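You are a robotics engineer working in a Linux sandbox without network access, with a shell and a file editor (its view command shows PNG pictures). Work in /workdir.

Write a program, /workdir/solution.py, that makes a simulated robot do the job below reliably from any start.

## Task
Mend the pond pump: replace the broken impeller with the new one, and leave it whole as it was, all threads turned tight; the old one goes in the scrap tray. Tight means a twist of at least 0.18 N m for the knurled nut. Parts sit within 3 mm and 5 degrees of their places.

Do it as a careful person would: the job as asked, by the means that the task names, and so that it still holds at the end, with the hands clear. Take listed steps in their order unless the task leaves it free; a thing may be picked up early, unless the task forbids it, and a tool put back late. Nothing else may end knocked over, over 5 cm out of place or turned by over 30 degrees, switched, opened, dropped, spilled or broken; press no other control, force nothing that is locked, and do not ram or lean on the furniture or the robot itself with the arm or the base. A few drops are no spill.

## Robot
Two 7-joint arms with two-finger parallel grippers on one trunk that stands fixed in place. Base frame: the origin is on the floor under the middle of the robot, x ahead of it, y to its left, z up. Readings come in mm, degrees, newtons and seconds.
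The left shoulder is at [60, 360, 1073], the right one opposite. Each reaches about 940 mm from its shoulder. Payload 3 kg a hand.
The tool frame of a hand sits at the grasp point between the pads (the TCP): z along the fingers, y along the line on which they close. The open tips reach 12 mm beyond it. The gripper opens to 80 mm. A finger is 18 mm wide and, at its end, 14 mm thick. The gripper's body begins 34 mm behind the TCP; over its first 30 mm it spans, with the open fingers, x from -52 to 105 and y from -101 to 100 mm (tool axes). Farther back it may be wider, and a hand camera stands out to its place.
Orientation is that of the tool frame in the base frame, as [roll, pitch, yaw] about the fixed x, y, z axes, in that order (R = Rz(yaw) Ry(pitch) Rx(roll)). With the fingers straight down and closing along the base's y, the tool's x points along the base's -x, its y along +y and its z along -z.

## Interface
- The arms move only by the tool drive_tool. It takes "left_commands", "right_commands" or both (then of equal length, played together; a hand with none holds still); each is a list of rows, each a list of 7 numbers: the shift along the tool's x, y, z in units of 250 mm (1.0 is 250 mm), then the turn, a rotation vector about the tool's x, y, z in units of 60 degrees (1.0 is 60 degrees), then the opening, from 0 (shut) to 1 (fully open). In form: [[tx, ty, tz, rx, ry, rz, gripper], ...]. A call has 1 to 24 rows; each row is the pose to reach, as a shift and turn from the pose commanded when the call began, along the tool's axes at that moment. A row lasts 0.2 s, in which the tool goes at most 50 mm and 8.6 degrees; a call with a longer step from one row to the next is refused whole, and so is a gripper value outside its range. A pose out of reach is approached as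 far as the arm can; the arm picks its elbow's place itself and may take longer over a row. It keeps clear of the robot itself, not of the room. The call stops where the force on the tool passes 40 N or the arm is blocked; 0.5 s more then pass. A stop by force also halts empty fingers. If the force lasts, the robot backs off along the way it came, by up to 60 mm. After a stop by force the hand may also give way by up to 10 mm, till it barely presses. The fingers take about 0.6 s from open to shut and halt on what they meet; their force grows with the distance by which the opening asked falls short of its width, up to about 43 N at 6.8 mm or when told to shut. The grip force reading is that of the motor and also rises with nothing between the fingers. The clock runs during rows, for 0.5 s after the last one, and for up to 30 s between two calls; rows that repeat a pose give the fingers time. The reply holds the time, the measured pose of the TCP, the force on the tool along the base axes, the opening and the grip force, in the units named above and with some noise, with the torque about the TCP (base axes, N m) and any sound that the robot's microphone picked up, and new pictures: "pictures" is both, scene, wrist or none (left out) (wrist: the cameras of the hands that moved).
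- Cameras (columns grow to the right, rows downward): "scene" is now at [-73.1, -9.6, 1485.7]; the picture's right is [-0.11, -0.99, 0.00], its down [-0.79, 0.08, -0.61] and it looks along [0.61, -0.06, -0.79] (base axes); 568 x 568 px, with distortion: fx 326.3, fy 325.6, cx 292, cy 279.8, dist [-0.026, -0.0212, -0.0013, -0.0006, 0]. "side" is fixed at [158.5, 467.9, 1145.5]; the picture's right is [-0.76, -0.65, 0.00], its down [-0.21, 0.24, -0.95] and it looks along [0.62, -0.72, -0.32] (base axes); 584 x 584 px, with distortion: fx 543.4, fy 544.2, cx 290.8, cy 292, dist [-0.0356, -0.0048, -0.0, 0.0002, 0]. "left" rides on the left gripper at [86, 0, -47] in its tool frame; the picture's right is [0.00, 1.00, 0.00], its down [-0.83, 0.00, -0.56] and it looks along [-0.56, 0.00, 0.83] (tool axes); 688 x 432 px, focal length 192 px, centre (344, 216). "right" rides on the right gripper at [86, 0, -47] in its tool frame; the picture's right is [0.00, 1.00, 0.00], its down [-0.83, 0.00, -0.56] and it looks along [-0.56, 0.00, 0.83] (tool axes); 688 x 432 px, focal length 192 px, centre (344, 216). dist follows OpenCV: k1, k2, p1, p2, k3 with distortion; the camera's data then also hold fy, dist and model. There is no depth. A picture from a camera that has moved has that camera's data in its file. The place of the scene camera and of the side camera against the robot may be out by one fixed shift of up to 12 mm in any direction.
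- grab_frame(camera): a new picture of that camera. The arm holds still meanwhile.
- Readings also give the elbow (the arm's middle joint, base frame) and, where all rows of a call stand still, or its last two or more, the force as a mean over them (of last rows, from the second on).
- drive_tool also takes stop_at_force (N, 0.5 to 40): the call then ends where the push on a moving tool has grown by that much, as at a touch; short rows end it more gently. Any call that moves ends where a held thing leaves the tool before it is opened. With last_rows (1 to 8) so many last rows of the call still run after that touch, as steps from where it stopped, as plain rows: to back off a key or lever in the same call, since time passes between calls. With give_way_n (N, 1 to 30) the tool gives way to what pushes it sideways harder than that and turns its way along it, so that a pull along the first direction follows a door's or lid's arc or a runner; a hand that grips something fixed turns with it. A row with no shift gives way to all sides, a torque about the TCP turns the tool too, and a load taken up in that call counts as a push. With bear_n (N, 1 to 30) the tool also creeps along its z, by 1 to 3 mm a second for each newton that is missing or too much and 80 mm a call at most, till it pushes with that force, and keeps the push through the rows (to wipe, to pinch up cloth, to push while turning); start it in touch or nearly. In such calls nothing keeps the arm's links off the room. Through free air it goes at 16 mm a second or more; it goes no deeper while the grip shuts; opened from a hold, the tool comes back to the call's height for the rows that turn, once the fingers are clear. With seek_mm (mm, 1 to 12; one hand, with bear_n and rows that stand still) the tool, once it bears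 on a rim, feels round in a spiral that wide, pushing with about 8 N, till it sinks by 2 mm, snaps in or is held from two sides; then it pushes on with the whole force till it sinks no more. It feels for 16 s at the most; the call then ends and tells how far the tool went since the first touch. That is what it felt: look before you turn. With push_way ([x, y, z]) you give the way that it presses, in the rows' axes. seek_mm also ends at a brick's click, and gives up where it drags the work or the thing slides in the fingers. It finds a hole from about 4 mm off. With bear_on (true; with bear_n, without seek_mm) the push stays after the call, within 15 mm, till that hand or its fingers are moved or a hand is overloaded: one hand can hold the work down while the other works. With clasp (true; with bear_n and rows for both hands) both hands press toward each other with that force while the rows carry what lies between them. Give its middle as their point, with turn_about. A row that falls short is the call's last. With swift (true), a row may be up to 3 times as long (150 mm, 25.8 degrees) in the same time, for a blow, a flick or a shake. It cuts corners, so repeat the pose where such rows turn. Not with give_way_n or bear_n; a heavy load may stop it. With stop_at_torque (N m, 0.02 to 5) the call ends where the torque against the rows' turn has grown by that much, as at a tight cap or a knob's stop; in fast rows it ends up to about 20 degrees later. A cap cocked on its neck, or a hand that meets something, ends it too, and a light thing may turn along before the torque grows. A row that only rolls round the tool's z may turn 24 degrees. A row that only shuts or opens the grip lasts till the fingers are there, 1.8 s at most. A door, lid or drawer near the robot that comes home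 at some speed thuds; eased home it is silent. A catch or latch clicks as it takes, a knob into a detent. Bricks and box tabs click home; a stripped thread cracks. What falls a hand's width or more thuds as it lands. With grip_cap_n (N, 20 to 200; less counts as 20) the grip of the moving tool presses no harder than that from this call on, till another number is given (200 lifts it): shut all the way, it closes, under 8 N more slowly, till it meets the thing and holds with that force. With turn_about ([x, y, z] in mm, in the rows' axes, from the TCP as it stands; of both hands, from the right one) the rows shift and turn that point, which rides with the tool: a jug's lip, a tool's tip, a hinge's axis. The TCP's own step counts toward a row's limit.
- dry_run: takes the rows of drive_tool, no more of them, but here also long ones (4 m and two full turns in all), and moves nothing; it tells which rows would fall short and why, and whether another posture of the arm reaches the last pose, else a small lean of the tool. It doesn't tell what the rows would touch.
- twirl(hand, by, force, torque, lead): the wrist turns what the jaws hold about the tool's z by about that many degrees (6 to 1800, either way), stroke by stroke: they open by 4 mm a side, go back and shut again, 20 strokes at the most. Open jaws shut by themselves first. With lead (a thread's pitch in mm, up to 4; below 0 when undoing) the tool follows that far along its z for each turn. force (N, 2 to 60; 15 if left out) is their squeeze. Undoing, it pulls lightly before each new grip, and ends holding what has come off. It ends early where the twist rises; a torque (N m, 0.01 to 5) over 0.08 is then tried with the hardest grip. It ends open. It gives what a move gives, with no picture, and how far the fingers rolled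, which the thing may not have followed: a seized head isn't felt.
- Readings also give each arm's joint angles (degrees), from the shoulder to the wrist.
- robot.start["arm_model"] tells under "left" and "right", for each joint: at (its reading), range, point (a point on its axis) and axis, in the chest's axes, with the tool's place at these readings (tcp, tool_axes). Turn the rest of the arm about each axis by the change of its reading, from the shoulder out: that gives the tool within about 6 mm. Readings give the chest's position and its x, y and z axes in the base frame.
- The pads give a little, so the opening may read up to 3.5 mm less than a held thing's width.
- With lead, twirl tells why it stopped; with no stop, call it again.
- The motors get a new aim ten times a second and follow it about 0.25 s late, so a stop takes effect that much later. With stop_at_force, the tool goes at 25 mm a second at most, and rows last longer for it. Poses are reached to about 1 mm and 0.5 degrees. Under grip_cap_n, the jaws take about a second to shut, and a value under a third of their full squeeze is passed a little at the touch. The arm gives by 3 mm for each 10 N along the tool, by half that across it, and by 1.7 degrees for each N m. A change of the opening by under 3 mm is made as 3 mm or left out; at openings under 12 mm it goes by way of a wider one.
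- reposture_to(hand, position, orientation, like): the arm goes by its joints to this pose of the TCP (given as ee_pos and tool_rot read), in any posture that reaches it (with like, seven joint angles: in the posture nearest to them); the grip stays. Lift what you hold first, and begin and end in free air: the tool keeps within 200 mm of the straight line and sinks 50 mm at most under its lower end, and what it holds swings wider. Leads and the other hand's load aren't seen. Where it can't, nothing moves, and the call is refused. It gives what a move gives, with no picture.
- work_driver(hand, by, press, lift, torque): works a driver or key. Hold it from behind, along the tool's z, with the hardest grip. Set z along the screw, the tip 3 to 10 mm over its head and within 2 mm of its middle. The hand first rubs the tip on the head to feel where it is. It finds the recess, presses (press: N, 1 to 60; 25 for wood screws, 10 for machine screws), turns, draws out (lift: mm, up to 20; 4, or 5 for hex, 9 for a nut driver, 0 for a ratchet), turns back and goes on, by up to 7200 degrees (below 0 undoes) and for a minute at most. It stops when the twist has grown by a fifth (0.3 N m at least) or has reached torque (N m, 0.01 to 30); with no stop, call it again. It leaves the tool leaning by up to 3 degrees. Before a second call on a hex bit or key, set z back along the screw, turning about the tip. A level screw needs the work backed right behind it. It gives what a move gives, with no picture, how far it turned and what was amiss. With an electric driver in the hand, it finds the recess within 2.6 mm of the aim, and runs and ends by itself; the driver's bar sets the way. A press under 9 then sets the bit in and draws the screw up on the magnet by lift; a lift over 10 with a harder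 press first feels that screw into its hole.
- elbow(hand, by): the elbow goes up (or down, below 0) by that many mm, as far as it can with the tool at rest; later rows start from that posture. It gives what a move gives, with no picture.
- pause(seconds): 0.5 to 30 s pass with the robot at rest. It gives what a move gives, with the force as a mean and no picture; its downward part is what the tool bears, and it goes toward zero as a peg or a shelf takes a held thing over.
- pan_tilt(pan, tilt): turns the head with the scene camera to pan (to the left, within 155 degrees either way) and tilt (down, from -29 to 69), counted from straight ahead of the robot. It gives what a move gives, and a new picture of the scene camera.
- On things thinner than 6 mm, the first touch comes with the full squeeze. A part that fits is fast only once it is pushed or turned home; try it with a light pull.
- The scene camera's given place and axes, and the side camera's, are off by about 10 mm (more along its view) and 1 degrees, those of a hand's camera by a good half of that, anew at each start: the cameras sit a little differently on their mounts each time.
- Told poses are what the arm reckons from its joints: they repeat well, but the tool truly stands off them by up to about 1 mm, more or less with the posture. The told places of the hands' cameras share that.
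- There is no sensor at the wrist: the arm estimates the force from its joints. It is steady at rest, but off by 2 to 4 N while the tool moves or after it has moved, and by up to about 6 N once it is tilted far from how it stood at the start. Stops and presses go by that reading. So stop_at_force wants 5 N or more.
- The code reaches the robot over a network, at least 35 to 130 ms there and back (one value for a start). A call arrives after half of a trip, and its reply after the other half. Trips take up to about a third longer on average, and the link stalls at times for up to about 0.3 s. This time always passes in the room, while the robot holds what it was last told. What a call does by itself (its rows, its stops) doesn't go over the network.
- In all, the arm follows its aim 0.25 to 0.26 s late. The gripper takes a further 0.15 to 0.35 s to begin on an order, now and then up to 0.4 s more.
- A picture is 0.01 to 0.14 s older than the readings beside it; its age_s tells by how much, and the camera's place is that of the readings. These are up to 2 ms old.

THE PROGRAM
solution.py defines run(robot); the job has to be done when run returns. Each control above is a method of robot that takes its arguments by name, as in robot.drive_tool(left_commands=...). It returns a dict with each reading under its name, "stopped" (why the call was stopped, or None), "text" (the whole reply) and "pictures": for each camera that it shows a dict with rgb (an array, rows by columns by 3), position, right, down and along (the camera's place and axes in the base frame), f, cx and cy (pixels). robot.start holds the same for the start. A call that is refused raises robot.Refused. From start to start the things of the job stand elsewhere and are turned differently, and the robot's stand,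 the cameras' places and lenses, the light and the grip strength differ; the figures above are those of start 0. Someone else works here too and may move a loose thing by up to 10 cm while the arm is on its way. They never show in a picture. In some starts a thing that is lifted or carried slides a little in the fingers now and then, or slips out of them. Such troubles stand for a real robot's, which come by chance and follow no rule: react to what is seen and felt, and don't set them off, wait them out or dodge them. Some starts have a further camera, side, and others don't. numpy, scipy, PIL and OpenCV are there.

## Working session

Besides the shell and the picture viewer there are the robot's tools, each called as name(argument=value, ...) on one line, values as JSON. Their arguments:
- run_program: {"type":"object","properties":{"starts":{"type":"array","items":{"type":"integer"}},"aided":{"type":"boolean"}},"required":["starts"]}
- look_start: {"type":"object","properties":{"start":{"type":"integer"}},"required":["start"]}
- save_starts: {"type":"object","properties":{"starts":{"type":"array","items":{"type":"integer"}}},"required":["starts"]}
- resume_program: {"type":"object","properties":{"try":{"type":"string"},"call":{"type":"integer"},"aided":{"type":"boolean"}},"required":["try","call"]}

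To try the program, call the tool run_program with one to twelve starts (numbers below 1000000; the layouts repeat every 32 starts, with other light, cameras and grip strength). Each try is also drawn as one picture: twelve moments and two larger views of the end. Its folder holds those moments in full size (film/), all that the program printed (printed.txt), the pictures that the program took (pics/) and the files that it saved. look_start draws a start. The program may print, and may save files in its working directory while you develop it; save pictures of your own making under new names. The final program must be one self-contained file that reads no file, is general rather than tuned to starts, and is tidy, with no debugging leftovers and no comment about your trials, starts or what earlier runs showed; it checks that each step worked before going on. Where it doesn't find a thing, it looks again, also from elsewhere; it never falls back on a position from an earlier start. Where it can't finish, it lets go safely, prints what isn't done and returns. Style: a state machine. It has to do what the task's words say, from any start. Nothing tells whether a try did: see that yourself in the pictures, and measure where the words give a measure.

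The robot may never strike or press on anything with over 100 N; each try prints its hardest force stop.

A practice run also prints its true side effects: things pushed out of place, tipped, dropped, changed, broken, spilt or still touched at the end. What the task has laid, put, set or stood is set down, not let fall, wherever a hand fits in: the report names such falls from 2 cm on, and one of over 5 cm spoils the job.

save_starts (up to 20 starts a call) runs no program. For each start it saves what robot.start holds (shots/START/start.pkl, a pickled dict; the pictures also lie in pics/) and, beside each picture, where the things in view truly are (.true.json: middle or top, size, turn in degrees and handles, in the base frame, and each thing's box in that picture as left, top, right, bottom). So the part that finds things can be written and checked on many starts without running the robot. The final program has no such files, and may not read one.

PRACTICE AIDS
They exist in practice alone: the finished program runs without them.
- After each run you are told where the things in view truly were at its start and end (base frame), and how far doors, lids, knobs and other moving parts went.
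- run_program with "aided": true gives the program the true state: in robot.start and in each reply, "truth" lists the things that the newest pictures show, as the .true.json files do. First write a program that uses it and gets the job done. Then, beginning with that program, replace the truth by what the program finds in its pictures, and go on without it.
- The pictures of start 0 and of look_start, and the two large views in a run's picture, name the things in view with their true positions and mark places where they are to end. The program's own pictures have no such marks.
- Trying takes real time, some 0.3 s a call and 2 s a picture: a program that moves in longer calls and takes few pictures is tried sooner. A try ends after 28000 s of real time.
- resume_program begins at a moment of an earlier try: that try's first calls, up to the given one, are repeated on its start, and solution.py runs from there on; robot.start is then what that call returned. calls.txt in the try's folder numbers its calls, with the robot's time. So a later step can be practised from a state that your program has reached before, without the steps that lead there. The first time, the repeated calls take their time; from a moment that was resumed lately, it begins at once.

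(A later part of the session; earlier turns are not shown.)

```bash
cd /workdir && sed -n 1,480p src/c_job.py
```

```text
# ---------------------------------------------------------------- planning

@dataclass
class Move:
    """One way to take a part from where it is to another place."""
    cost: float
    arm: Arm = None
    grip: np.ndarray = None     # the hand's pose for taking it
    opening: float = None
    rough: bool = False         # a lying part is pinched anyhow, just to shift it
    leave: np.ndarray = None    # the hand's pose for leaving it
    stance: np.ndarray = None   # the part's stance then

    def __lt__(self, other):
        return self.cost < other.cost


def hand_points(poses, opening):
    """Points on the gripper's fingers, body, camera and wrist at each pose."""
    half, across = opening / 2, np.linspace(-101, 101, 13)
    finger = [(half, FINGER_TIP), (half + 14, FINGER_TIP), (half + 16, -4), (half + 28, -21)]
    fingers = [(x, side * y, z) for x in (-9, 9) for side in (-1, 1) for y, z in finger]
    body = [*product((-22, 0, 22), across, [-34]), *product((-32, 32), across[::2], (-70, -105))]
    outline = [(-52, -82), (-52, -40), (52, -70), (72, -52), (93, -43), (106, -60)]
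    fittings = [(x, y, z) for y in (-17, 17) for x, z in outline]
    wrist = product((-55, 55), (-45, 0, 45), (-150, -200, -290))
    return poses[:, None, :3] + np.array([*fingers, *body, *fittings, *wrist]) @ tool_axes(poses).inv().as_matrix()


class Scene:
    """What stands where, and the choice of places and grips among it."""

    def __init__(self):
        self.cage = Part('strainer cage', CAGE, CAGE_LOOK)
        self.cover = Part('pump cover', COVER, COVER_LOOK)
        self.nuts = [Part('knurled nut', NUT, NUT_LOOK) for _ in range(3)]
        self.old = Part('broken impeller', IMPELLER, OLD_LOOK)
        self.new = Part('new impeller', IMPELLER, NEW_LOOK, 'lost')
        self.parts = [self.cage, self.cover, *self.nuts, self.old, self.new]
        self.table = self.tray = None
        self.pump = self.home = self.bench = None   # where the pump is, belongs and is worked on
        self.stud_turn, self.home_turn = 0.0, None
        self.fitter = None                          # the arm that works on the pump
        self.bumps = []                             # things felt but not seen
        self.bad_poses = []                         # poses of the hand that did not work

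    def seat_of(self, part):
        """A part's stance in the whole pump."""
        xy = self.pump
        if part.shape is NUT:
            xy = xy + STUD_CIRCLE * heading(self.stud_turn + 120 * self.nuts.index(part))
        return joined(xy, part.shape.seat, self.stud_turn, 0)

    def move_pump(self, xy):
        self.pump = xy
        for part in self.parts:
            if part.where == 'pump':
                part.stance = raised(self.seat_of(part), part.stance[2] - part.shape.seat)

    def pump_look(self):
        """The figure that the pump shows from above, and the height of its underside."""
        for part in (self.cage, self.cover):
            if part.where == 'pump':
                return part.figure, part.stance[2]
        return HOUSING_LOOK, TABLE

    def pump_track(self):
        return np.vstack([self.pump, np.linspace(self.home, self.bench, 4)])

    def in_the_way(self, part):
        on_tray = part is not self.old and norm(self.tray - part.xy) < 50 + part.shape.radius
        return on_tray or norm(self.pump_track() - part.xy).min() < 95 + part.shape.radius

    def things(self, but=None, planned=False):
        """What stands on the table (or is planned to), as upright cylinders.

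        Each is x, y, radius, top, and whether it is solid or only has something somewhere in it.
        """
        solid = [(*self.seat_of(nut)[:2], 4, STUD_TOP) for nut in self.nuts]
        vague = self.bumps + ([] if self.tray is None else [(*self.tray, 80, CLUTTER)])
        for xy in self.pump_track() if planned else [self.pump]:
            solid += [(*xy, 70, DECK - 7), (*xy, 65, DECK + 25 * planned)]
            vague += [(*xy, 100, DECK - 15)]
        for part in self.parts:
            if part is not but and part.where in ('pump', 'table', 'tray'):
                solid += part.bulk(part.stance)
            if part is not but and planned and part.spot is not None:
                in_passing = part.shape is IMPELLER   # it needs its place, but only for a moment
                solid += part.bulk(joined(part.spot, TABLE - part.shape.height * in_passing, 0, 0))
        return np.vstack([joined(solid, 1), joined(vague, 0)])

    def odds(self, part, points, eye):
        """How likely the middle of a lost part is to be seen at points.

        It does not float, it is not in or behind a known thing, and it is likeliest where the table was bare.
        """
        things, xy, z = self.things(), points[..., :2], points[..., 2]
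        below = norm(xy[..., None, :] - things[:, :2]) < things[:, 2] + part.shape.height
        highest = np.where(below, things[:, 3], TABLE).max(-1, initial=CLUTTER) + part.figure.anchor + 10
        possible = (self.table.at(self.table.inland, xy) > 0) & (z < highest)
        for twin in self.parts:
            if twin.figure is part.figure and twin.where != 'lost':
                possible = possible & (norm(xy - twin.xy) > 16)
        for share in np.linspace(0, 0.6, 16):
            at = (points + share * (eye - points))[..., None, :]
            depth = np.minimum(things[:, 2] - norm(at[..., :2] - things[:, :2]), things[:, 3] - at[..., 2])
            possible = possible & (depth * things[:, 4] < 4.5).all(-1)
        return possible * np.where((self.table.at(self.table.room, xy) > 8) & (z < TABLE + part.shape.height), 1.15, 1)

    def effort(self, arm, poses, opening, things):
        """How awkward each pose of the open hand is; infinite if the hand cannot get there."""
        low, high = arm.yaw_range(poses[:, :2])
        wound, lean = abs(poses[:, 3] - (low + high) / 2), abs(poses[:, 4])
        effort = lean * (0.8 + lean / 200) + 0.15 * np.maximum(wound - 90, 0)
        for bad in self.bad_poses:
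            effort += np.maximum(120 - norm((poses - bad) * (1, 1, 0, 2, 3)), 0)
        points = hand_points(poses, opening)
        possible = arm.reaches(poses) & (wound <= (high - low) / 2) & (points[..., 2].min(1) > TABLE + 0.5)
        abreast = joined(poses[:, None, :1], points[..., 1])   # a wall may stand beside the table
        overhang = -self.table.at(self.table.inland, abreast).min(1)
        effort += 8 * np.maximum(overhang - 45, 0)
        possible &= overhang < 85
        effort[~possible] = np.inf
        points = points[possible]
        beside = norm(points[..., None, :2] - things[:, :2]) - things[:, 2]
        gaps = np.maximum(beside, 2 * (points[..., None, 2] - things[:, 3])).min(1)
        from_clutter = np.maximum(self.table.at(self.table.room, points[..., :2]), 2 * (points[..., 2] - CLUTTER))
        effort[possible] += 3 * np.clip(18 - joined(gaps, from_clutter.min(1)), 0, 30).sum(1)
        effort[possible] += np.where((gaps * things[:, 4] < -1.5).any(1), np.inf, 0)
        return effort

    def grips(self, part, stance, leans, rough=False):
        """The poses that take a part at a stance; unless rough, the fingers close across its axis."""
        shape, (turn, tilt) = part.handle if stance[4] else part.shape, stance[3:]
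        aligned = tilt % 180 and not rough
        spacing = 180 if aligned else 30 if part is self.cover else 15
        attitudes = np.array(list(product(turn % spacing + np.arange(-360, 360, spacing), leans)))
        point = stance[:3] + (shape.height / 2 if rough else shape.hold if tilt else shape.grip) * axis_of(stance)
        poses = np.vstack([joined(point + aside * joined(heading(attitudes[:, 0] + 90), 0), *attitudes.T)
                           for aside in {shape.aside, -shape.aside}])
        lowest = stance[2] - part.figure.rest_height(tilt) + tip_depth(poses[:, 4]) + 1
        if aligned:
            return drawn_back(poses, np.maximum(lowest - point[2], 0)[:, None] / axis_of(poses)[:, 2:])
        poses = drawn_back(poses, 9 * rough)   # a rough grip is with the very tips
        poses[:, 2] = lowest if rough else np.maximum(point[2], lowest)
        return poses

    def plan(self, arm, part, goal, may_lean=True):
        """The handiest move of a part to a stance, or to as upright a stance there as can be had."""
        shape, tilt, best = part.handle, part.stance[4], Move(np.inf)
        leans = np.arange(-48, 61, 4) if tilt or may_lean else [0]
        for rough in (False, True) if tilt and shape.span and goal[2] == TABLE else (False,):
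            grips, opening = self.grips(part, part.stance, leans, rough), shape.span if rough else shape.opening
            costs = self.effort(arm, grips, opening, self.things(part)) + 0.03 * abs(grips[:, 3] - arm.aim[3])
            costs += rough * (100 + shape.trouble(tilt))
            for k in np.argsort(costs):
                if costs[k] < best.cost:
                    move = Move(costs[k], arm, grips[k], opening, rough)
                    best = min(best, self.plan_leave(part, move, goal, best.cost))
        return best

    def plan_leave(self, part, move, goal, limit=np.inf):
        """Complete a move, whose grip is chosen, in the handiest way that costs less than a limit."""
        shape, grip, (turn, tilt) = part.shape, move.grip, part.stance[3:]
        spins, tilts = np.arange(-180, 181, 30), {*np.arange(0, max(tilt - 40, 1), 4), tilt}
        if part is self.cover and goal[2] == DECK:
            spins = wrap(goal[3] - turn, 120) + (np.zeros(1) if part.where == 'pump' else np.arange(-240, 241, 120))
        if move.rough or part is self.old:
            tilts = {tilt}
        if part.handle.aside:   # from any other tilt it would tumble away
            tilts = {88, CAGE_ASKEW}
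        spin, left = np.array(list(product(spins, tilts))).T
        side = np.sign(grip[4] - 10 if tilt == 180 else cos_sin(grip[3] - turn)[0])
        stances = joined(goal[:2], goal[2] + part.figure.rest_height(left),
                         spin + np.where(left < tilt, grip[3] + 90 * (1 - side), turn), left)
        stances[:, :2] -= part.shape.height / 2 * axis_of(stances)[:, :2]
        leaves = joined(np.zeros(3), grip[3] + spin, grip[4] - side * (tilt - left))
        foot = tool_axes(grip).inv().apply(part.stance[:3] - grip[:3])
        leaves[:, :3] = stances[:, :3] - tool_axes(leaves).apply(foot)
        costs = move.cost + (0.15 if shape.span else 0.4) * abs(spin) + shape.trouble(left) * (not move.rough)
        costs[(costs >= limit) | (leaves[:, 4] < -48) | (leaves[:, 4] > 60)] = np.inf
        worthy = costs < np.inf
        if worthy.any():
            costs[worthy] += self.effort(move.arm, leaves[worthy], move.opening, self.things(part))
        lying = (costs < limit) & (left > shape.tipping[0]) & (part is not self.old)
        if lying.any():   # it will have to be taken again
            again = joined(goal[:2], goal[2] + 17, self.fitter.unwound(goal[:2], stances[lying, 3]), 36)
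            costs[lying] += np.minimum(self.effort(self.fitter, again, shape.opening, self.things(part)), 200)
        k = costs.argmin()
        return replace(move, cost=costs[k], leave=leaves[k], stance=stances[k])

    def free_spots(self, part, also=None, toward=None, away=None):
        """Yield a part's stance at clear places in the fitter's reach, the best first. The last is kept for it.

        With `also`, that arm has to reach them too, on the part's way from or to `toward`.
        With `away`, they leave room for the hand round that place.
        """
        def effort_at(other, xy):
            poses = self.grips(other, joined(xy, TABLE, 0, 0), [0])
            return self.effort(self.fitter, poses, other.shape.opening, self.things(other, planned=True)).min()

        shape, table = part.shape, self.table
        spots = table.GRID[::2, ::2][table.room[::2, ::2] > max(shape.radius, 30)]
        poses = joined(spots, TABLE + shape.grip, 0, 0)
        things = self.things(part, planned=True)
        room = (norm(spots[:, None] - things[:, :2]) - things[:, 2]).min(1) - shape.radius
        bare, inland = table.at(table.room, spots), table.at(table.inland, spots)
        cost = norm(spots - (self.bench if part.spot is None else part.spot))
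        wanted = 120 if part.stance[4] else 40   # setting a part upright takes more room
        cost += 3 * np.maximum(wanted - room, 0) + 3 * np.maximum(wanted - bare, 0)
        cost += 12 * np.maximum(shape.radius + 12 - bare, 0)
        cost += 1.5 * np.maximum(130 - inland, 0) + 1.5 * np.maximum(60 - self.fitter.slack(poses), 0)
        if also:
            cost += 4 * np.maximum(20 - also.slack(poses), 0)
        if toward is not None:
            cost += 0.3 * norm(spots - toward)
        usable = (room > 12) & (inland > 35) & (self.fitter.slack(poses) > 10)
        if away is not None:
            usable &= norm(spots - away) > 150 + shape.radius
        others = [(p, p.xy if p.spot is None else p.spot) for p in self.parts
                  if p is not part and (p.where == 'table' or p.spot is not None)]
        part.spot = None
        others = [(p, xy, effort_at(p, xy)) for p, xy in others]
        for bearable, k in product((15, 90), np.argsort(cost)):
            part.spot = spots[k]
            if usable[k] and all(effort_at(p, xy) <= max(before, bearable) + 1
                                 for p, xy, before in [(part, part.spot, 0)] + others if norm(xy - part.spot) < 220):
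                usable &= norm(spots - part.spot) > 60
                yield joined(part.spot, TABLE, 0, 0)
        part.spot = None

    def free_spot(self, part, also=None, toward=None):
        stance = next(self.free_spots(part, also, toward), None)
        if stance is None:
            raise Setback(f'there is no free place for the {part.name}')
        return stance

    def plan_places(self, arms):
        """Choose where the pump is worked on and where its parts wait."""
        fitter, z = self.fitter, TABLE + IMPELLER.grip
        outward = heading(fitter.outward(self.pump))
        farthest_nut = joined(self.pump + STUD_CIRCLE * outward, NUT.seat + NUT.grip, 0, 0)
        short = 20 - fitter.slack(farthest_nut)
        self.bench = self.pump - (short if short > 8 else 0) * outward
        for part in self.parts:
            part.spot = None
        self.free_spot(self.cover)
        for part, far_end in ((self.old, self.tray), (self.new, self.new.xy)):
            there = joined(far_end, z, 0, 0)
            if fitter.slack(there) < 0:
                self.free_spot(part, max(arms, key=lambda arm: arm.slack(there)), far_end)
        for part in (*self.nuts, self.cage):
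            self.free_spot(part)

    def safe_levels(self, poses, opening, load=None, load_foot=None):
        """For each pose of the hand, the least height at which it and its load clear everything."""
        points, things = hand_points(poses, opening), self.things()
        margins = np.full(points.shape[1], 16.0)
        if load:
            underside = poses[:, :3] + tool_axes(poses).apply(load_foot) - (load.stance[2] - load.floor) * UP
            points = np.concatenate([points, underside[:, None]], 1)
            margins = np.r_[margins, 10 + load.shape.radius]
        near = norm(points[..., None, :2] - things[:, :2]) - things[:, 2] < margins[:, None]
        tops = np.where(near, things[:, 3], TABLE).max(-1)
        if self.table:
            unknown = (self.table.at(self.table.room, points[..., :2]) < margins - 8)
            tops = np.maximum(tops, CLUTTER * unknown)
        return poses[:, 2] + (tops + 10 - points[..., 2]).max(-1)


# ---------------------------------------------------------------- looking and handling

class Worker(Scene):
    """The skills that the job is made of."""

    PROVEN = 0.54   # the least score of a figure that may lie anywhere, in any way
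    SURE = 0.5      # the least score of one that stands about where it should
    LIKELY = 0.3    # a score that is worth a closer look

    def __init__(self, robot):
        super().__init__()
        self.robot = robot
        self.arms = [Arm(robot, 'left'), Arm(robot, 'right')]
        self.arm = None                # the arm now at work; the other rests
        self.held = self.move = None   # the part in the hand, and the move that it is on
        self.held_foot = np.zeros(3)   # the middle of the held part's underside, in tool axes

    # ---- getting about

    def use(self, arm):
        if arm is not self.arm:
            self.rest()
            self.arm = arm
            arm.unwind(arm.ready)
        elif arm.contorted:
            self.travel(arm.ready)
            arm.unwind(arm.ready)
        if arm.mount is None and arm is not self.fitter:
            self.calibrate(doubt=1)

    def rest(self):
        if self.arm:
            self.travel(self.arm.ready)
            self.arm.unwind(self.arm.resting)
            self.arm = None

    def travel(self, goal, picture=False):
        """Rise, cross over and sink to a pose, at the end by feel where it is tight.

        A load is kept as low as it can be.
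        """
        def levels_along(poses):
            return self.safe_levels(poses, max(arm.opening, arm.gap), self.held, self.held_foot)

        arm = self.arm
        shortfall = levels_along(goal[None])[0] - goal[2]
        tight = shortfall > 3
        above = raised(goal, shortfall * tight)
        stations = [arm.aim, above]
        if norm(np.delete(goal - arm.aim, 2)) > 9:
            steps = len(line(arm.aim, raised(goal, arm.aim[2] - goal[2]), 25))
            track = np.linspace(arm.aim, goal, steps + 1)
            spun = np.minimum(abs(track[:, 3] - arm.aim[3]), abs(track[:, 3] - goal[3]))
            track[:, 4] *= np.clip(1.5 - spun / 30, 0, 1)   # a leaning hand would swing wide in a long spin
            track = arm.drawn_in(track)
            levels = levels_along(track)
            if self.held:
                levels = ndimage.maximum_filter1d(levels, 3) + (25 if np.ptp(track[:, 4]) > 2 else 0)
                track[:, 2] = np.minimum(np.maximum.accumulate(levels), np.maximum.accumulate(levels[::-1])[::-1])
                stations[1:1] = track
            else:
                stations[1:1] = self.empty_way(goal, max(levels.max() + 8, TABLE + 105))
        path = [arm.drawn_in(row) for a, b in zip(stations, stations[1:]) for row in line(a, b)]
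        if tight:
            stopped = arm.play(path + [above]) or arm.creep(goal) or arm.play([goal] * 2, picture)
        else:
            stopped = arm.play(path + [goal] * (1 + picture), picture)
        self.check_hold()
        if stopped or norm(arm.pose - goal) > 8:
            arm.take_stock()
            self.bad_poses.append(goal)
            raise Setback(f'the {arm.side} hand did not get through')

    def empty_way(self, goal, level):
        """Stations for the empty hand, which spins fastest upright and on the spot."""
        arm = self.arm
        first, last = (raised(pose, max(level - pose[2], 0)) for pose in (arm.aim, goal))
        if abs(goal[3] - first[3]) < 50:
            return [first, last]
        lows, highs = zip(arm.yaw_range(first[:2]), arm.yaw_range(goal[:2]))
        place = joined(arm.nearest_to(first[:2], first[2] + abs(first[4])), first[2] + abs(first[4]))
        yaw = np.clip(goal[3], max(lows) - 8, min(highs) + 8)
        return [first, joined(place, first[3], 0), joined(place, yaw, 0), last]

    # ---- looking

    def look(self, pose):
        arm = self.arm
        self.travel(pose, picture=True)
        arm.reckon()
        view = View(arm.reply['pictures'][arm.side], arm.mount)
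        if self.table and arm.mount is not None:
            self.table.add(view)
        return view

    def look_round(self, xy, z, turns=(0,)):
        """Views from over a place, or from as near as the arm gets, with the hand turned in some ways."""
        arm = self.arm
        arm.opening = 80.0
        xy = arm.nearest_to(self.table.ashore(xy) if self.table else xy, z)
        poses = joined(xy, z, np.sort(arm.outward(xy) + arm.sign * np.array(turns)), 0)
        poses[:, 2] = max(z, *self.safe_levels(poses, arm.opening) + 6)
        return [self.look(pose) for pose in (poses if arm.aim[3] < poses[:, 3].mean() else poses[::-1])]

    def calibrate(self, doubt):
        """Learn how the hand camera sits on its mount, by looking at the pump from all round."""
        arm, (figure, z) = self.arm, self.pump_look()
        station = arm.nearest_to(self.pump, DECK + 180)
        height = DECK + 112 + 0.35 * norm(station - self.pump)
        aside = 60 * heading(arm.outward(station) + 90)
        sightings = []
        for xy, rise, turns in ((station + aside, 50, [0]), (station - aside, 50, [0]), (station, 0, ALL_ROUND)):
            for view in self.look_round(xy, height + rise, turns):
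                found = figure.find_roughly(view, self.pump, 65, z)
                if found and found[0][0] > self.SURE:
                    sightings.append((view, found[0][1]))
        if len(sightings) < 3:
            raise Setback('the pump is not to be seen')
        arm.mount, stance = find_mount(figure, sightings, joined(self.pump, z, 0, 0), doubt)
        self.move_pump(stance[:2])

    def look_at_pump(self, turns=(0,)):
        """Measure the pump's middle and the bearing of its studs afresh."""
        self.use(self.fitter)
        figure, z = self.pump_look()
        close = DECK + (110 if figure is CAGE_LOOK else 75)
        for rise in (0, 0, 100, 0, 200, 0, 0):
            views = self.look_round(self.pump, close + rise, (0,) if rise else turns)
            found = figure.find(views[-1], self.pump, 40 + 1.5 * rise, [z])
            if not found or found[0][0] < self.SURE:
                continue
            middle = figure.refine(views, found[0][1], (1, 1, 0, 0, 0))[:2]
            settled = not rise and norm(middle - self.pump) < 15
            if settled and figure is not CAGE_LOOK:
                features = [(NUT_LOOK, nut.stance[2]) if nut.where == 'pump' else (STUD_LOOK, NUT.seat)
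                            for nut in self.nuts]
                self.stud_turn += wrap(find_turn(views, middle, features)[0] - self.stud_turn, 120)
            self.move_pump(middle)
            if settled:
                return
        raise Setback('the pump is not to be seen')

    def measure_pump(self):
        self.look_at_pump(ALL_ROUND)

    def look_at_tray(self):
        for height in (190, 300):
            tray = self.table.find_tray(self.look_round(self.tray, TABLE + height)[0])
            if tray is not None:
                self.tray = tray
                return
        raise Setback('the tray is not to be seen')

    def sight(self, part, view):
        """Confirm a part near its known stance, and take its exact place from the view."""
        if part.where == 'pump' and part.shape is IMPELLER:
            found = HOUSING_LOOK.find(view, self.pump, 20, [TABLE])
        elif part.stance[4]:   # one view alone may mistake the way that it points
            stance = part.figure.refine([view], part.stance, (3, 3, 0, 10, 0))
            found = [(part.figure.score(view, stance, share=0.15), stance)]
        else:
            found = part.figure.find(view, part.xy, 20, [part.floor])
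        found = [stance for score, stance in found
                 if score > min(self.LIKELY + 0.02 * norm(stance[:2] - part.stance[:2]), self.SURE)]
        if not found:
            self.bad_poses.append(self.arm.aim)
            expected = part.xy
            if part.where == 'pump':
                self.look_at_pump()
            if norm(part.xy - expected) < 5:
                part.where = 'lost'
            raise Setback(f'the {part.name} is not where it was')
        stance = found[0]
        if part is self.cover and part.where != 'pump' and not stance[4]:
            stance[3] = find_turn([view], stance[:2], [(HOLE_LOOK, stance[2] + 6)] * 3)[0]
        elif not stance[4] % 180:
            stance[3] = part.stance[3]
        part.stance = joined(stance[:2], part.stance[2], *stance[3:])
        if part.where == 'pump' and part.shape is not NUT:
            self.move_pump(part.xy)

    def scan(self, part, xy, z, within, turns):
        """Look round from over a place. Returns the stances that the part might have near it, with their scores."""
        there = joined(xy, DECK, 0, 0)
        self.use(max(self.arms, key=lambda arm: min(arm.slack(there), 0) + 110 * (arm is self.arm)))
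        views = self.look_round(xy, z - 0.4 * min(self.arm.slack(there), 0), turns)
        return part.figure.hunt(views, xy, within, {TABLE, DECK, part.shape.seat}, partial(self.odds, part))

    def examine(self, part, stance):
        """Look closely from all round at what may be a lost part. Returns whether it is that."""
        top = max(cylinder[3] for cylinder in part.bulk(stance))
        found = self.scan(part, part.figure.middle(stance)[:2], top + 65, 60, ALL_ROUND)
        if found and found[0][0] > self.PROVEN:
            self.note_stance(part, found[0][1])
        return part.where != 'lost'

    def locate(self, part):
        """Search for a lost part, ever wider round its last place."""
        things, examined = self.things(), []
        ground = things[norm(things[:, :2] - part.xy) < things[:, 2] + 70, 3].max(initial=TABLE)
        ring = [part.xy + distance * heading(angle) for distance in (200, 400) for angle in (90, 270, 180, 0)]
        places = [(part.xy, min(ground + part.shape.height, TABLE + 125) + 75, 180), (part.xy, TABLE + 240, 400)]
        places += [(xy, TABLE + 200, 300) for xy in ring if self.table.at(self.table.inland, xy) > 100]
        for place in places:
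            for score, stance in self.scan(part, *place, (-50, 50))[:4]:
                xy = part.figure.middle(stance)[:2]
                if score > self.LIKELY and all(norm(xy - other) > 25 for other in examined):
                    examined.append(xy)
```

```bash
cd /workdir && sed -n 481,963p src/c_job.py
```

```text
                    if self.examine(part, stance):
                        return
        raise Setback(f'the {part.name} is not to be found')

    def note_stance(self, part, stance):
        """Take a found part as seated, in the tray or loose, by its stance."""
        part.moved_to(stance)
        part.where = 'table'
        seat = self.seat_of(part)
        if not part.stance[4] and norm(part.xy - seat[:2]) < 4 and abs(stance[2] - seat[2] - 2) < 7:
            part.where, part.spot = 'pump', None
            part.stance = raised(seat, np.clip(stance[2] - seat[2], 0, THREAD))
        elif part is self.old and norm(part.xy - self.tray) < 55 and part.floor < TABLE + 10:
            part.where, part.spot = 'tray', None
        elif abs(part.floor - TABLE) < 2.5:
            part.stance[2] += TABLE - part.floor

    # ---- handling

    def check_hold(self):
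        part, arm = self.held, self.arm
        if part and (arm.gap < 0.45 * part.handle.width or 'left the' in (arm.reply['stopped'] or '')):
            self.held, part.where, part.stance = None, 'lost', joined(arm.pose[:2], TABLE, 0, 0)
            raise Setback(f'the {part.name} slipped out of the fingers')

    def reach_round(self, part, choose_move):
        """Bring the open fingers round a part, by sight. Returns the move that this begins."""
        arm, move = self.arm, choose_move()
        for _ in range(5):
            arm.opening = move.opening
            self.sight(part, self.look(drawn_back(move.grip, 45)))
            move = choose_move()
            if norm(drawn_back(move.grip, 45) - arm.aim) < 9 and move.opening == arm.opening:
                break
        else:
            raise Setback(f'the {part.name} does not keep still')
        arm.go(drawn_back(move.grip, 32), step=8, wait=1)
        if arm.creep(move.grip) and norm(arm.pose - move.grip) > 3:
            self.bad_poses.append(move.grip)
            raise Setback(f'the hand met something beside the {part.name}')
        return move

    def shut_on(self, part, squeeze, rough=False):
        arm, width = self.arm, part.handle.width
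        arm.jaws(0.0, squeeze)
        empty = arm.gap < 0.45 * width
        if empty or not rough and abs(arm.gap - width) > 3:
            self.bad_poses.append(arm.aim)
            if empty or part.where == 'table':
                part.where = 'lost'
            raise Setback(f'the fingers missed the {part.name}')

    def plan_move(self, part, goal, may_lean=True):
        move = self.plan(self.arm, part, goal, may_lean)
        if move.cost == np.inf:
            raise Setback(f'the {part.name} is out of reach')
        return move

    def lift(self, part, move):
        """Take up the gripped part, making sure that the pump does not come along."""
        arm, seated, centred = self.arm, part.where == 'pump', not (move.rough or part.handle.aside)
        self.held_foot = arm.axes.inv().apply(part.stance[:3] - arm.pose[:3]) * (1, not centred, 1)
        self.held, self.move, part.where = part, move, 'hand'
        if seated:
            first = min(part.shape.lead_in, 20)
            arm.rise(first, step=8, wait=1)
            self.check_hold()
            if arm.push < -12:
                arm.rise(-first, step=4)
                self.let_go('pump', part.stance)
                raise Setback(f'the {part.name} sticks')
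            arm.rise(part.shape.lead_in - first, step=14)
            self.check_hold()

    def pick(self, part, goal, may_lean=True):
        """Take a part in a grip that suits its goal. Returns the move."""
        move = self.reach_round(part, lambda: self.plan_move(part, goal, may_lean))
        gently = move.rough or part.shape is NUT and not part.stance[4]
        self.shut_on(part, SOFT_GRIP if gently else HARD_GRIP, move.rough)
        self.lift(part, move)
        return move

    def bring_over(self, move, height):
        """Carry the held part to over its goal. Returns the TCP's height for leaving it there."""
        place = move.stance[:3] - tool_axes(move.leave).apply(self.held_foot)
        self.travel(raised(joined(place, *move.leave[3:]), height))
        return place[2]

    def let_go(self, where, stance):
        arm, part = self.arm, self.held
        self.held, part.where, part.stance, part.spot = None, where, stance, None
        arm.jaws(self.move.opening)
        arm.go(drawn_back(arm.aim, 32), step=12)

    def put(self, move):
        """Set the held part down on the table or in the tray."""
        over = self.arm.feel_down(self.bring_over(move, 12), 3)
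        self.check_hold()
        if not -5 < over < 11:
            self.bumps.append((*move.stance[:2], 15, CLUTTER))
            raise Setback(f'the place for the {self.held.name} is not level')
        self.let_go('lost' if move.stance[4] else 'table', move.stance)

    def set_aside(self, part, away=None):
        """Bring a part to a free place in the fitter's reach, as upright as one move can make it.

        If no hand can get at it, its nearest neighbour is moved away instead.
        """
        choices = [(self.plan(arm, part, goal).cost + 20 * (arm is not self.fitter) + 6 * rank, arm, goal)
                   for arm in self.arms for rank, goal in zip(range(10), self.free_spots(part, arm, away=away))]
        cost, arm, goal = min(choices, key=lambda choice: choice[0], default=(np.inf, None, None))
        if cost == np.inf:
            gaps = {p: norm(p.xy - part.xy) - p.shape.radius
                    for p in self.parts if p.where == 'table' and p is not part}
            if away is not None or min(gaps.values(), default=np.inf) > 120:
                part.where = 'lost'
                raise Setback(f'the {part.name} is out of reach')
            self.set_aside(min(gaps, key=gaps.get), away=part.xy)
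            return
        part.spot = goal[:2]
        self.use(arm)
        self.put(self.pick(part, goal))
        part.where = 'lost'
        if not self.examine(part, part.stance):
            self.locate(part)

    def install(self, part):
        """Bring a part from the table into its seat, feeling for the seat if it catches."""
        may_lean = part is self.cage
        for bearable in range(100, 700, 100):
            if not part.stance[4] and self.plan(self.fitter, part, self.seat_of(part), may_lean).cost < bearable:
                break
            self.set_aside(part)
        else:
            raise Setback(f'the {part.name} cannot be set upright within reach')
        self.measure_pump()
        arm, rest = self.arm, THREAD if part.shape is NUT else 0
        move = self.pick(part, raised(self.seat_of(part), rest), may_lean)
        z = self.bring_over(move, part.shape.lead_in - rest + 12)
        error = (arm.pose - arm.aim) * (1, 1, 0, 0, 0)
        arm.go(raised(arm.aim - 0.4 * error, -8), step=4)
        caught = min((part.shape.lead_in - rest) / 2, 10)
        if arm.feel_down(z, caught) > caught:
            self.check_hold()
            arm.play([arm.aim] * 3, bear_n=6, seek_mm=4)
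            arm.take_stock()
            if arm.feel_down(z, caught) > caught and not arm.rise(12, step=4, stop_at_force=10):
                raise Setback(f'the {part.name} does not go into its seat')
        self.check_hold()
        if arm.pose[2] < z - 4:
            raise Setback(f'the {part.name} missed its seat')
        self.let_go('pump', move.stance)

    def feel_top(self, part):
        """Feel with shut fingers how far a fitted part stands proud of its seat."""
        arm = self.arm
        if norm(arm.aim[:2] - part.xy) > 30 or arm.aim[2] > part.stance[2] + part.shape.grip + 40:
            self.travel(drawn_back(self.plan_move(part, part.stance).grip, 32))
        z = part.shape.seat + part.shape.height + tip_depth(arm.aim[4])
        arm.jaws(0.0)
        arm.go(joined(part.xy, z + 12, *arm.aim[3:]))
        return arm.feel_down(z, 1.5)

    def check_seat(self, part):
        proud = self.feel_top(part)
        self.arm.rise(15)
        if abs(proud) > 2.5:
            part.where, part.stance = 'table', raised(self.seat_of(part), proud)
            raise Setback(f'the {part.name} is not down in its seat')
        part.stance = self.seat_of(part)

    def drag_pump(self, xy, turn):
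        """Slide the closed pump by the cover's tube, taking part of its weight."""
        arm, cover = self.arm, self.cover
        spin = np.clip(turn - self.stud_turn, -15, 15)
        self.reach_round(cover, lambda: self.plan_move(cover, joined(xy, DECK, self.stud_turn + spin, 0)))
        self.shut_on(cover, HARD_GRIP)
        arm.rise(7, step=4)
        give = 2 * heading(bearing(xy - self.pump))   # of the arm, under the drag
        arm.go(arm.aim + joined(xy - self.pump + give, 0, spin, 0), step=6, wait=2)
        arm.rise(-7, step=3, wait=1)
        arm.jaws(COVER.opening)
        arm.go(drawn_back(arm.aim, 40), step=12)
        self.move_pump(xy)
        self.look_at_pump()
        if norm(self.pump - xy) > 12:
            raise Setback('the pump did not follow the hand')

    def stroke(self, nut, start, end, squeeze):
        """Take a new grip on a nut at one yaw, and turn it to another along its thread."""
        arm = self.arm
        if arm.opening == 0:
            arm.jaws(NUT.opening)
        arm.go(joined(arm.aim[:3], start, 0))
        self.shut_on(nut, squeeze)
        rise = max((end - start) / 360, NUT.seat - nut.stance[2])
        stopped = arm.go(arm.aim + (0, 0, rise, end - start, 0))
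        if stopped:
            raise Setback('the fingers lost their hold on a nut')
        nut.stance[2] += rise

    def reach_round_nut(self, nut, yaw):
        self.reach_round(nut, lambda: Move(0, self.arm, joined(nut.xy, nut.stance[2] + NUT.grip, yaw, 0), NUT.opening))

    def unscrew(self, nut, last_yaw):
        """Turn a nut off its thread, and end holding it at the given yaw."""
        arm = self.arm
        low, high = arm.yaw_range(nut.xy)
        self.reach_round_nut(nut, low)
        for _ in range(20):
            if nut.stance[2] + (last_yaw - low) / 360 < NUT.seat + THREAD + 0.2:
                self.stroke(nut, low, high, HARD_GRIP)
                continue
            self.stroke(nut, low, last_yaw, SOFT_GRIP)
            z = arm.pose[2]
            arm.rise(3.5, wait=1)
            if arm.pose[2] > z + 2:
                nut.stance[2] += arm.pose[2] - z
                return
            arm.rise(-4.5)
            nut.stance[2] -= 1
        raise Setback('a nut does not come off')

    def final_twist(self, nut, yaw):
        """Turn a nut on in small steps with the hardest grip. Returns the twist that it stood, in N m."""
        def twist_after_step():
            arm.go(arm.aim - (0, 0, 0, 5, 0))
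            return arm.twist

        arm = self.arm
        arm.jaws(NUT.opening)
        arm.go(joined(arm.aim[:3], yaw, 0))
        idle = np.mean([twist_after_step() for _ in range(6)])
        self.shut_on(nut, HARD_GRIP)
        twists = []
        while len(twists) < 14 and (len(twists) < 3 or min(twists[-3:]) < 0.3):
            twists.append(twist_after_step() - idle)
        return np.mean(sorted(twists)[-3:])

    def screw_down(self, nut):
        arm = self.arm
        low, high = arm.yaw_range(nut.xy)
        self.reach_round_nut(nut, high)
        while nut.stance[2] > NUT.seat + 0.05:
            self.stroke(nut, high, max(low, high - 360 * (nut.stance[2] - NUT.seat)), SOFT_GRIP)
        for _ in range(4):
            tight = self.final_twist(nut, low + 200) > 0.23
            if tight:
                break
            self.stroke(nut, high, low, SOFT_GRIP)
        arm.jaws(NUT.opening)
        arm.rise(24, step=12)
        proud = self.feel_top(nut)
        arm.rise(15)
        if not tight or abs(proud) > 1.7:
            nut.stance[2] = NUT.seat + max(proud, 0)
            nut.where = 'table' if proud > THREAD - 1.5 else 'pump'
            raise Setback('a nut is not tight yet')

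    def free_hand(self):
        """Set down what is held, open the fingers and draw them back."""
        arm, part = self.arm, self.held
        if part:
            move = self.plan_leave(part, replace(self.move, cost=0), self.free_spot(part, arm))
            if move.cost == np.inf:
                raise Setback(f'the {part.name} cannot be set down')
            self.put(move)
        elif arm and arm.aim[2] < TABLE + 170:
            arm.jaws(max(arm.opening, min(arm.gap + 8, 80.0)))
            arm.go(drawn_back(arm.aim, 35), step=15)


# ---------------------------------------------------------------- the job

class State(Enum):
    SURVEY = 'find the pump, the new impeller and the tray'
    CAGE_OFF = 'take the cage off'
    PUMP_NEAR = 'draw the pump within reach'
    NUTS_OFF = 'undo the nuts'
    COVER_OFF = 'take the cover off'
    OLD_OUT = 'put the broken impeller in the tray'
    NEW_IN = 'seat the new impeller'
    COVER_ON = 'seat the cover'
    NUTS_ON = 'turn the nuts tight'
    PUMP_BACK = 'slide the pump back to its place'
    CAGE_ON = 'press the cage on'
    DONE = 'nothing'


class Job(Worker):
    """The state machine. Each state has the method of its name, which returns the next state."""

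    TRIES = 8

    def __init__(self, robot):
        super().__init__(robot)
        self.tight = []

    def run(self):
        state, setbacks = State.SURVEY, 0
        while state is not State.DONE and setbacks < self.TRIES:
            try:
                if setbacks:
                    self.free_hand()
                if state is not State.SURVEY:
                    self.tidy_up()
                state, setbacks = getattr(self, state.name.lower())(), 0
            except (Setback, self.robot.Refused) as setback:
                setbacks += 1
                print(f'Trying to {state.value}: {setback}.')
        self.withdraw()
        undone = list(State)[list(State).index(state):-1]
        print('Not done: ' + '; '.join(s.value for s in undone) if undone else 'The pump is mended.')

    def tidy_up(self):
        """Find what has gone astray, and clear away what lies on the tray, against the pump or in its path."""
        for part in self.parts:
            if part.where == 'lost':
                self.locate(part)
            if part.where == 'table' and self.in_the_way(part):
                self.set_aside(part)

    def withdraw(self):
        try:
            if self.held:
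                self.arm.feel_down(TABLE + self.held.shape.grip, 3)
                self.let_go('lost', self.held.stance)
            elif self.arm and self.arm.opening == 0 and self.arm.gap > 5:
                self.free_hand()
            self.rest()
        except (Setback, self.robot.Refused) as setback:
            print(f'Withdrawing: {setback}.')

    def survey(self):
        self.rest()
        views = {}
        for arm in sorted(self.arms, key=lambda arm: -arm.sign * arm.aim[1]):
            arm.unwind(arm.ahead(383, 7, TABLE + 370, lean=-18))
            arm.play([arm.aim] * 2, picture=True)
            views[arm] = View(arm.reply['pictures'][arm.side], arm.mount)
        self.find_pump(views)
        self.calibrate(doubt=20)
        self.home = self.bench = self.pump
        view = views[self.fitter]
        view.remount(self.fitter.mount)
        self.table = TableMap(view, self.pump)
        views = [view, *views.values(), *self.look_round(self.pump, TABLE + 300)]
        self.tray = next((xy for xy in map(self.table.find_tray, views) if xy is not None), None)
        if self.tray is None:
            raise Setback('the tray is not to be seen')
        self.new.where = 'lost'
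        found = best_first(entry for view in views[1:] for entry in NEW_LOOK.find(
            view, self.pump, 600, [TABLE], NEW_LOOK.rests, partial(self.odds, self.new)))
        self.new.moved_to(found[0][1] if found else self.cage.stance)
        self.locate(self.new)
        self.plan_places(self.arms)
        return State.CAGE_OFF

    def find_pump(self, views):
        """Look more closely at what seemed to be the cage from afar, till it is found."""
        found = [entry for view in views.values() for entry in CAGE_LOOK.find_roughly(view, (0, 0), 1050, CAGE.seat)]
        for _, stance in best_first(found):
            self.rest()
            self.move_pump(stance[:2])
            self.fitter = max(self.arms, key=lambda arm: arm.slack(stance))
            for arm in self.arms:
                if arm is not self.fitter:
                    arm.unwind(arm.resting)
            self.use(self.fitter)
            closer = CAGE_LOOK.find_roughly(self.look_round(self.pump, TABLE + 270)[0], self.pump, 200, CAGE.seat)
            if closer and closer[0][0] > 0.6:
                self.move_pump(closer[0][1][:2])
                return
        raise Setback('the pump is not to be seen')

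    def cage_off(self):
        if self.cage.where == 'pump':
            self.use(self.fitter)
            self.put(self.pick(self.cage, self.free_spot(self.cage)))
        return State.PUMP_NEAR

    def pump_near(self):
        self.look_at_pump()
        if self.home_turn is None:
            self.home_turn = self.stud_turn
        if min(self.fitter.slack(raised(nut.stance, NUT.grip)) for nut in self.nuts) < 10:
            self.drag_pump(self.bench, self.stud_turn)
        return State.NUTS_OFF

    def nuts_off(self):
        for nut in self.nuts:
            if nut.where == 'pump':
                self.look_at_pump()
                move = self.plan_move(nut, self.free_spot(nut), may_lean=False)
                self.unscrew(nut, move.grip[3])
                self.lift(nut, move)
                self.put(move)
                return State.NUTS_OFF
        return State.COVER_OFF

    def cover_off(self):
        if self.cover.where == 'pump':
            self.use(self.fitter)
            self.put(self.pick(self.cover, self.free_spot(self.cover), may_lean=False))
        return State.OLD_OUT

    def old_out(self):
        def in_tray():
            return joined(self.tray, TABLE + 4, 0, 0)

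        old, seated = self.old, self.old.where == 'pump'
        if old.where == 'tray':
            return State.NEW_IN
        move = min((self.plan(arm, old, in_tray(), not seated) for arm in ([self.fitter] if seated else self.arms)),
                   key=lambda move: move.cost)
        if move.arm:
            self.use(move.arm)
            self.look_at_tray()
            self.put(self.pick(old, in_tray(), not seated))
            self.look_at_tray()
            if norm(old.xy - self.tray) < 35:
                old.where = 'tray'
        elif seated or self.plan(self.fitter, old, joined(old.xy, old.floor, 0, 0)).arm:
            self.use(self.fitter)
            carrier = max(self.arms, key=lambda arm: arm.slack(in_tray()))
            self.put(self.pick(old, self.free_spot(old, carrier, self.tray), not seated))
            if not any(self.plan(arm, old, in_tray()).arm for arm in self.arms):
                raise Setback('the tray is out of reach')
        else:
            self.set_aside(old)
        return State.OLD_OUT

    def new_in(self):
        if self.new.where != 'pump':
            self.install(self.new)
        self.check_seat(self.new)
        return State.COVER_ON

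    def cover_on(self):
        if self.cover.where != 'pump':
            self.install(self.cover)
        self.check_seat(self.cover)
        return State.NUTS_ON

    def nuts_on(self):
        for nut in self.nuts:
            if nut not in self.tight:
                if nut.where != 'pump':
                    self.install(nut)
                self.screw_down(nut)
                self.tight.append(nut)
                return State.NUTS_ON
        return State.PUMP_BACK

    def pump_back(self):
        self.look_at_pump()
        for _ in range(4):
            if norm(self.pump - self.home) > 12 or abs(self.stud_turn - self.home_turn) > 14:
                self.drag_pump(self.home, self.home_turn)
        return State.CAGE_ON

    def cage_on(self):
        if self.cage.where != 'pump':
            self.install(self.cage)
        arm, snapped = self.arm, False
        proud = self.feel_top(self.cage)
        touch = arm.aim
        for depth in (8, 3, 3, 3, 3) if 0 < proud < 8 else ():
            arm.rise(-depth, step=2, wait=2)
            snapped = arm.heard('snap')
            if snapped or arm.push > 31:
                break
        arm.go(raised(touch, 12), step=8)
        proud = self.feel_top(self.cage)
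        arm.rise(15)
        if abs(proud) > (3 if snapped else 1.2):
            self.cage.where = 'table'
            raise Setback('the cage did not snap on')
        return State.DONE


def run(robot):
    Job(robot).run()
```

```bash
cd /workdir && grep "x3" /tmp/h_all.txt | grep "no truth" | awk '$5>=0.36 && $5<=0.66' | cut -c1-150; echo; grep "x3" /tmp/h_all.txt | grep -v "no truth" | grep -v BAD | awk '$5<0.6' | cut -c1-150; cat st.py; cat src/d_dev.py src/e_inject.py
```

```text
020_start39 65x3 glint 25s 0.44 [795.7 -14.6 782.4] t55 | no truth
020_start39 73x3 glint 28s 0.38 [791.8 -20.7 790.7] t57 | no truth
020_start39 121x3 glint 17s 0.36 [704.7 -55.3 845. ] t46 | no truth
020_start39 134x3 glint 13s 0.36 [830.7 285.5 759. ] t9 | no truth
021_start74 66x3 blue 7s 0.58 [767.1 240. 764. ] t82 | no truth
022_start116 12x3 blue 8s 0.65 [836.3 354.6 773.4] t0 | no truth
022_start117 34x3 blue 7s 0.65 [660.4 31.6 762.7] t71 | no truth
022_start127 64x3 glint 15s 0.43 [790.2 -81.1 788. ] t159 | no truth
023_start1025 34x3 brown 21s 0.56 [700.7 54.6 762.2] t70 | no truth
024_start151 62x3 glint 11s 0.37 [889.6 554.4 753.6] t85 | no truth
024_start151 117x3 glint 7s 0.40 [883.3 555.1 758. ] t83 | no truth
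024_start151 143x3 glint 12s 0.37 [684.2 442.9 785.5] t137 | no truth

020_start39 139x3 glint 10s 0.55 [ 726.7 -246.4 755.8] t141 | err 2.2 t134 next 0.00
021_start74 115x3 glint 20s 0.58 [628.8 -18.6 750.9] t48 | err 0.4 t50 next 0.24
021_start75 32x3 brown 17s 0.58 [726. 160.5 797. ] t0 | err 1.2 t0 next 0.30
021_start76 35x3 brown 12s 0.58 [723.6 -98.4 795.3] t0 | err 1.0 t0 next 0.27
021_start78 43x3 brown 11s 0.59 [ 835.2 -124.8 766.6] t70 | err 2.2 t70 next 0.24
024_start130 60x3 glint 17s 0.59 [809. 415.5 754.4] t87 | err 1.5 t90 next 0.00
024_start130 65x3 glint 7s 0.56 [809.2 415.8 753.9] t86 | err 1.2 t90 next 0.00
024_start130 70x3 glint 8s 0.58 [809.1 415.8 753.7] t85 | err 1.1 t90 next 0.00
024_start130 85x3 glint 7s 0.54 [809.3 415.6 753.4] t87 | err 0.8 t90 next 0.00
024_start141 42x3 brown 16s 0.59 [704.1 -1.4 774.1] t0 | err 0.6 t0 next 0.30
024_start151 46x3 glint 52s 0.55 [784.2 218.9 829.5] t93 | err 0.5 t90 next 0.32
024_start151 83x3 glint 38s 0.52 [784.5 218.6 829.9] t89 | err 1.1 t90 next 0.38
024_start151 101x3 glint 20s 0.58 [784.3 218.8 829.9] t91 | err 1.0 t90 next 0.41
024_start151 154x3 glint 22s 0.54 [784. 218.8 829.5] t90 | err 0.6 t90 next 0.35
024_start151 159x3 glint 21s 0.59 [784.2 218.7 829.9] t91 | err 1.0 t90 next 0.40
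024_start74 55x3 blue 19s 0.57 [751.9 233.5 764.4] t90 | err 1.8 t90 next 0.30
"""re-run stored sightings"""
import re,glob
from ht import *
def cases():
    for d in sorted(glob.glob('data/02[0-9]_start*')):
        n=None
        for l in open(d+'/log.txt'):
            m=re.match(r' +pic (\d+)',l)
            if m: n=int(m.group(1))
            if '= sight' in l: yield d,n,np.array(l.split('[')[1].strip(']\n ').split(),float)
def one(d,n,old):
    p=load(f'{d}/v{n:03d}.pkl'); j=Job(R); st=p['state']
    for q,v in zip(j.parts,st['parts']): vars(q).update(v)
    vars(j).update(st['job']); part=min(j.parts,key=lambda q:norm(q.stance[:3]-old[:3])+5*abs(q.stance[2]-old[2])); S=[]
    sc=Figure.score
    def score(f,v,s,soft=False):
        o=sc(f,v,s,soft)
        if s.ndim==1: S.append(float(o))
        return o
    Figure.score=score; j.look_at_pump=lambda:None; key=(part.name,part.where,int(part.stance[4]>0)+int(part.stance[4]==180))
    try: j.sight(part,View(p,p['mount']))
    except Setback: pass
    Figure.score=sc
    return key,max(S,default=0),norm(part.stance[:2]-old[:2]),d,n
if __name__=='__main__':
    from multiprocessing import Pool
    cv2.setNumThreads(1); np.set_printoptions(precision=2)
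    with Pool(2) as pool: Rr=pool.starmap(one,list(cases()),4)
    for k in sorted({r[0] for r in Rr}):
        X=[r for r in Rr if r[0]==k]; print(k,len(X),'low',np.sort([r[1] for r in X])[:4],'shift',np.sort([r[2] for r in X])[-5:],min(X,key=lambda r:r[1])[3:])


# ================= development harness
import pickle, sys, traceback, time
np.set_printoptions(precision=1, suppress=True, linewidth=220)
LOG = open('log.txt', 'w')
def log(*a): print(*a, file=LOG, flush=True)
_print = print
def print(*a, **k):
    _print(*a, **k)
    if 'file' not in k: _print('!!', *a, file=LOG, flush=True)
class D: n = 0; seen = {}; truth = []; known = {}; calls = 0; job = None; cpu = time.process_time(); target = None
def _stack():
    names = []; f = sys._getframe(2)
    while f and f.f_code.co_name != 'run':
        if f.f_code.co_name not in ('play', 'go', 'call', '_call', 'wrapper', '<listcomp>', '<lambda>'): names.append(f.f_code.co_name)
        f = f.f_back
    return names[::-1]
def _state(j):
    idx = lambda x, l: None if x is None else l.index(x)
    return dict(parts=[{k: v for k, v in vars(q).items() if k not in ('shape', 'figure')} for q in j.parts],
                arms=[{k: v for k, v in vars(a).items() if k not in ('robot', 'reply')} for a in j.arms],
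                job={k: v for k, v in vars(j).items() if k in ('tray', 'pump', 'home', 'bench', 'stud_turn', 'home_turn', 'bumps', 'held_foot')},
                fitter=idx(j.fitter, j.arms), arm=idx(j.arm, j.arms), held=idx(j.held, j.parts), tight=[idx(n, j.parts) for n in j.tight])
_call0 = Arm.call
def _call(s, control, **k):
    D.calls += 1; cpu = time.process_time() - D.cpu
    try: out = _call0(s, control, **k)
    except Exception as e:
        log(D.calls, 'REFUSED', control, str(e)[:300], '.'.join(_stack()), k if control != 'drive_tool' else ''); raise
    r = s.reply; st = _stack()
    ex = [x[:130] for x in r['text'].split('\n') if not x.startswith(('left_', 'right_', 'time_s', 'chest', 'head pan', 'pictures')) and 'joints allow' not in x]
    if control == 'reposture_to': ex.append(f"q {s.reading('joint angles')}")
    if s.side == 'right' and s.reading('elbow')[1] < -400: ex.append(f"elbow {s.reading('elbow')}")
    if cpu > 2: ex.append(f'cpu {cpu:.1f}')
    log(D.calls, f"{r['time_s']:.0f}s", s.side[0], '.'.join(st), s.pose, 'F', s.reading('contact_force'), 'T', s.reading('wrist_torque')[2], 'g', s.gap, *ex)
    if s.side in (r.get('pictures') or {}):
        p = dict(r['pictures'][s.side]); p['png'] = cv2.imencode('.png', np.asarray(p.pop('rgb'))[..., ::-1])[1].tobytes()
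        p.update(cam=s.side, tag='.'.join(st), truth=r.get('truth'), mount=s.mount, call=D.calls, read={k: v for k, v in r.items() if k not in ('pictures', 'truth', 'arm_model')},
                 state=_state(D.job), target=D.target)
        D.n += 1; pickle.dump(p, open(f'v{D.n:03d}.pkl', 'wb'))
        D.truth = t = r.get('truth') or []
        new = [f"{x['name']} {[int(v) for v in x['centre']]} y{x['yaw']:.0f} t{x.get('tilt')}" for x in t if 'centre' in x and D.seen.get(str(x['centre']) + x['name']) != (x['yaw'], x.get('tilt'))]
        log('     pic', D.n, '; '.join(new))
        for x in t:
            if 'centre' in x: D.seen[str(x['centre']) + x['name']] = (x['yaw'], x.get('tilt'))
            D.known[x['name']] = x
    D.cpu = time.process_time()
    return out
Arm.call = _call
def _trace(cls, name, show=lambda s, a, out: out):
    f = getattr(cls, name)
    def wrapper(s, *a, **k):
        if a and isinstance(a[0], Part): D.target = D.job.parts.index(a[0])
        out = f(s, *a, **k); v = show(s, a, out)
        log('     =', name, getattr(a[0], 'name', '') if a else '', v if not isinstance(v, float) else round(v, 2)); return out
    setattr(cls, name, wrapper)
for _n in ('feel_top', 'free_spot', 'final_twist'): _trace(Job, _n)
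for _n in ('sight', 'locate'): _trace(Job, _n, lambda s, a, o: f'{a[0].where} {a[0].stance}')
_trace(Job, 'examine', lambda s, a, o: f'{o} {a[0].where} {a[0].stance}')
_trace(Job, 'plan_move', lambda s, a, o: f'cost {o.cost:.0f} grip {o.grip} leave {o.leave} stance {o.stance}')
_trace(Job, 'look_at_pump', lambda s, a, o: f'{s.pump} {s.stud_turn:.1f}')
_trace(Job, 'look_at_tray', lambda s, a, o: f'{s.tray}')
_trace(Job, 'plan_places', lambda s, a, o: f'bench {s.bench} tray {s.tray}')
_trace(Job, 'calibrate', lambda s, a, o: f'{np.round(s.arm.mount, 2).tolist()} {s.pump}')
for _n in ('find', 'hunt'): _trace(Figure, _n, lambda s, a, o: s.tint + ' ' + ' '.join(f'{c:.2f}{t}' for c, t in o[:3]))
def _checkpoint(name):
    f = getattr(Job, name)
    def wrapper(s):
        log('=====', name, 'after call', D.calls)
        if s.table is not None and not hasattr(D, 'table'): D.table = 1; pickle.dump(vars(s.table), open('table.pkl', 'wb'))
        pickle.dump(_state(s), open(f's{D.calls:04d}_{name}.pkl', 'wb'))
        return f(s)
    setattr(Job, name, wrapper)
for _s in list(State)[:-1]: _checkpoint(_s.name.lower())
def run(robot):
    D.job = Job(robot)
    try: D.job.run()
    except Exception: print(traceback.format_exc())


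# ================= development only: let parts fall on purpose, to test the recovery
class I: rng = None; plan = {}; armed = None; count = {}
_lift0, _play0 = Job.lift, Arm.play
def _lift(s, part, move):
    if I.rng is None:
        I.rng = np.random.default_rng(int(np.asarray(s.robot.start['pictures']['scene']['rgb']).sum()))
        keys = [(k, w) for k in range(7) for w in ('pump', 'table') if (k, w) != (6, 'pump')]
        p = np.array([WEIGHTS[k] for k, w in keys], float)
        I.plan = {keys[i] for i in I.rng.choice(len(keys), DROPS, replace=False, p=p / p.sum())}
        log('INJECT plan', I.plan)
    key = (s.parts.index(part), part.where); start = s.arm.aim.copy(); I.armed = None
    _lift0(s, part, move)
    if key in I.plan:
        I.plan.remove(key); I.armed = (start, I.rng.uniform(50, 140))
def _play(s, path, picture=False, **options):
    if I.armed and D.job.held and not options:
        far = [k for k, p in enumerate(path) if norm(p[:3] - I.armed[0][:3]) > I.armed[1]]
        if far:
            I.armed = None; k = far[0]
            if k > 0: _play0(s, path[:k])
            s.opening = s.gap + 10
            _play0(s, [(s.aim + path[k]) / 2, path[k], path[k], path[k], path[k]])
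            log('INJECT drop', D.job.held.name, s.pose)
            s.opening = 0.0
            s.reply = dict(s.reply, stopped='the held thing left the tool'); s.take_stock()
            return s.reply['stopped']
    return _play0(s, path, picture, **options)
Job.lift, Arm.play = _lift, _play
WEIGHTS, DROPS = (0.7, 0.7, 1, 1, 1, 2, 4), 3
```

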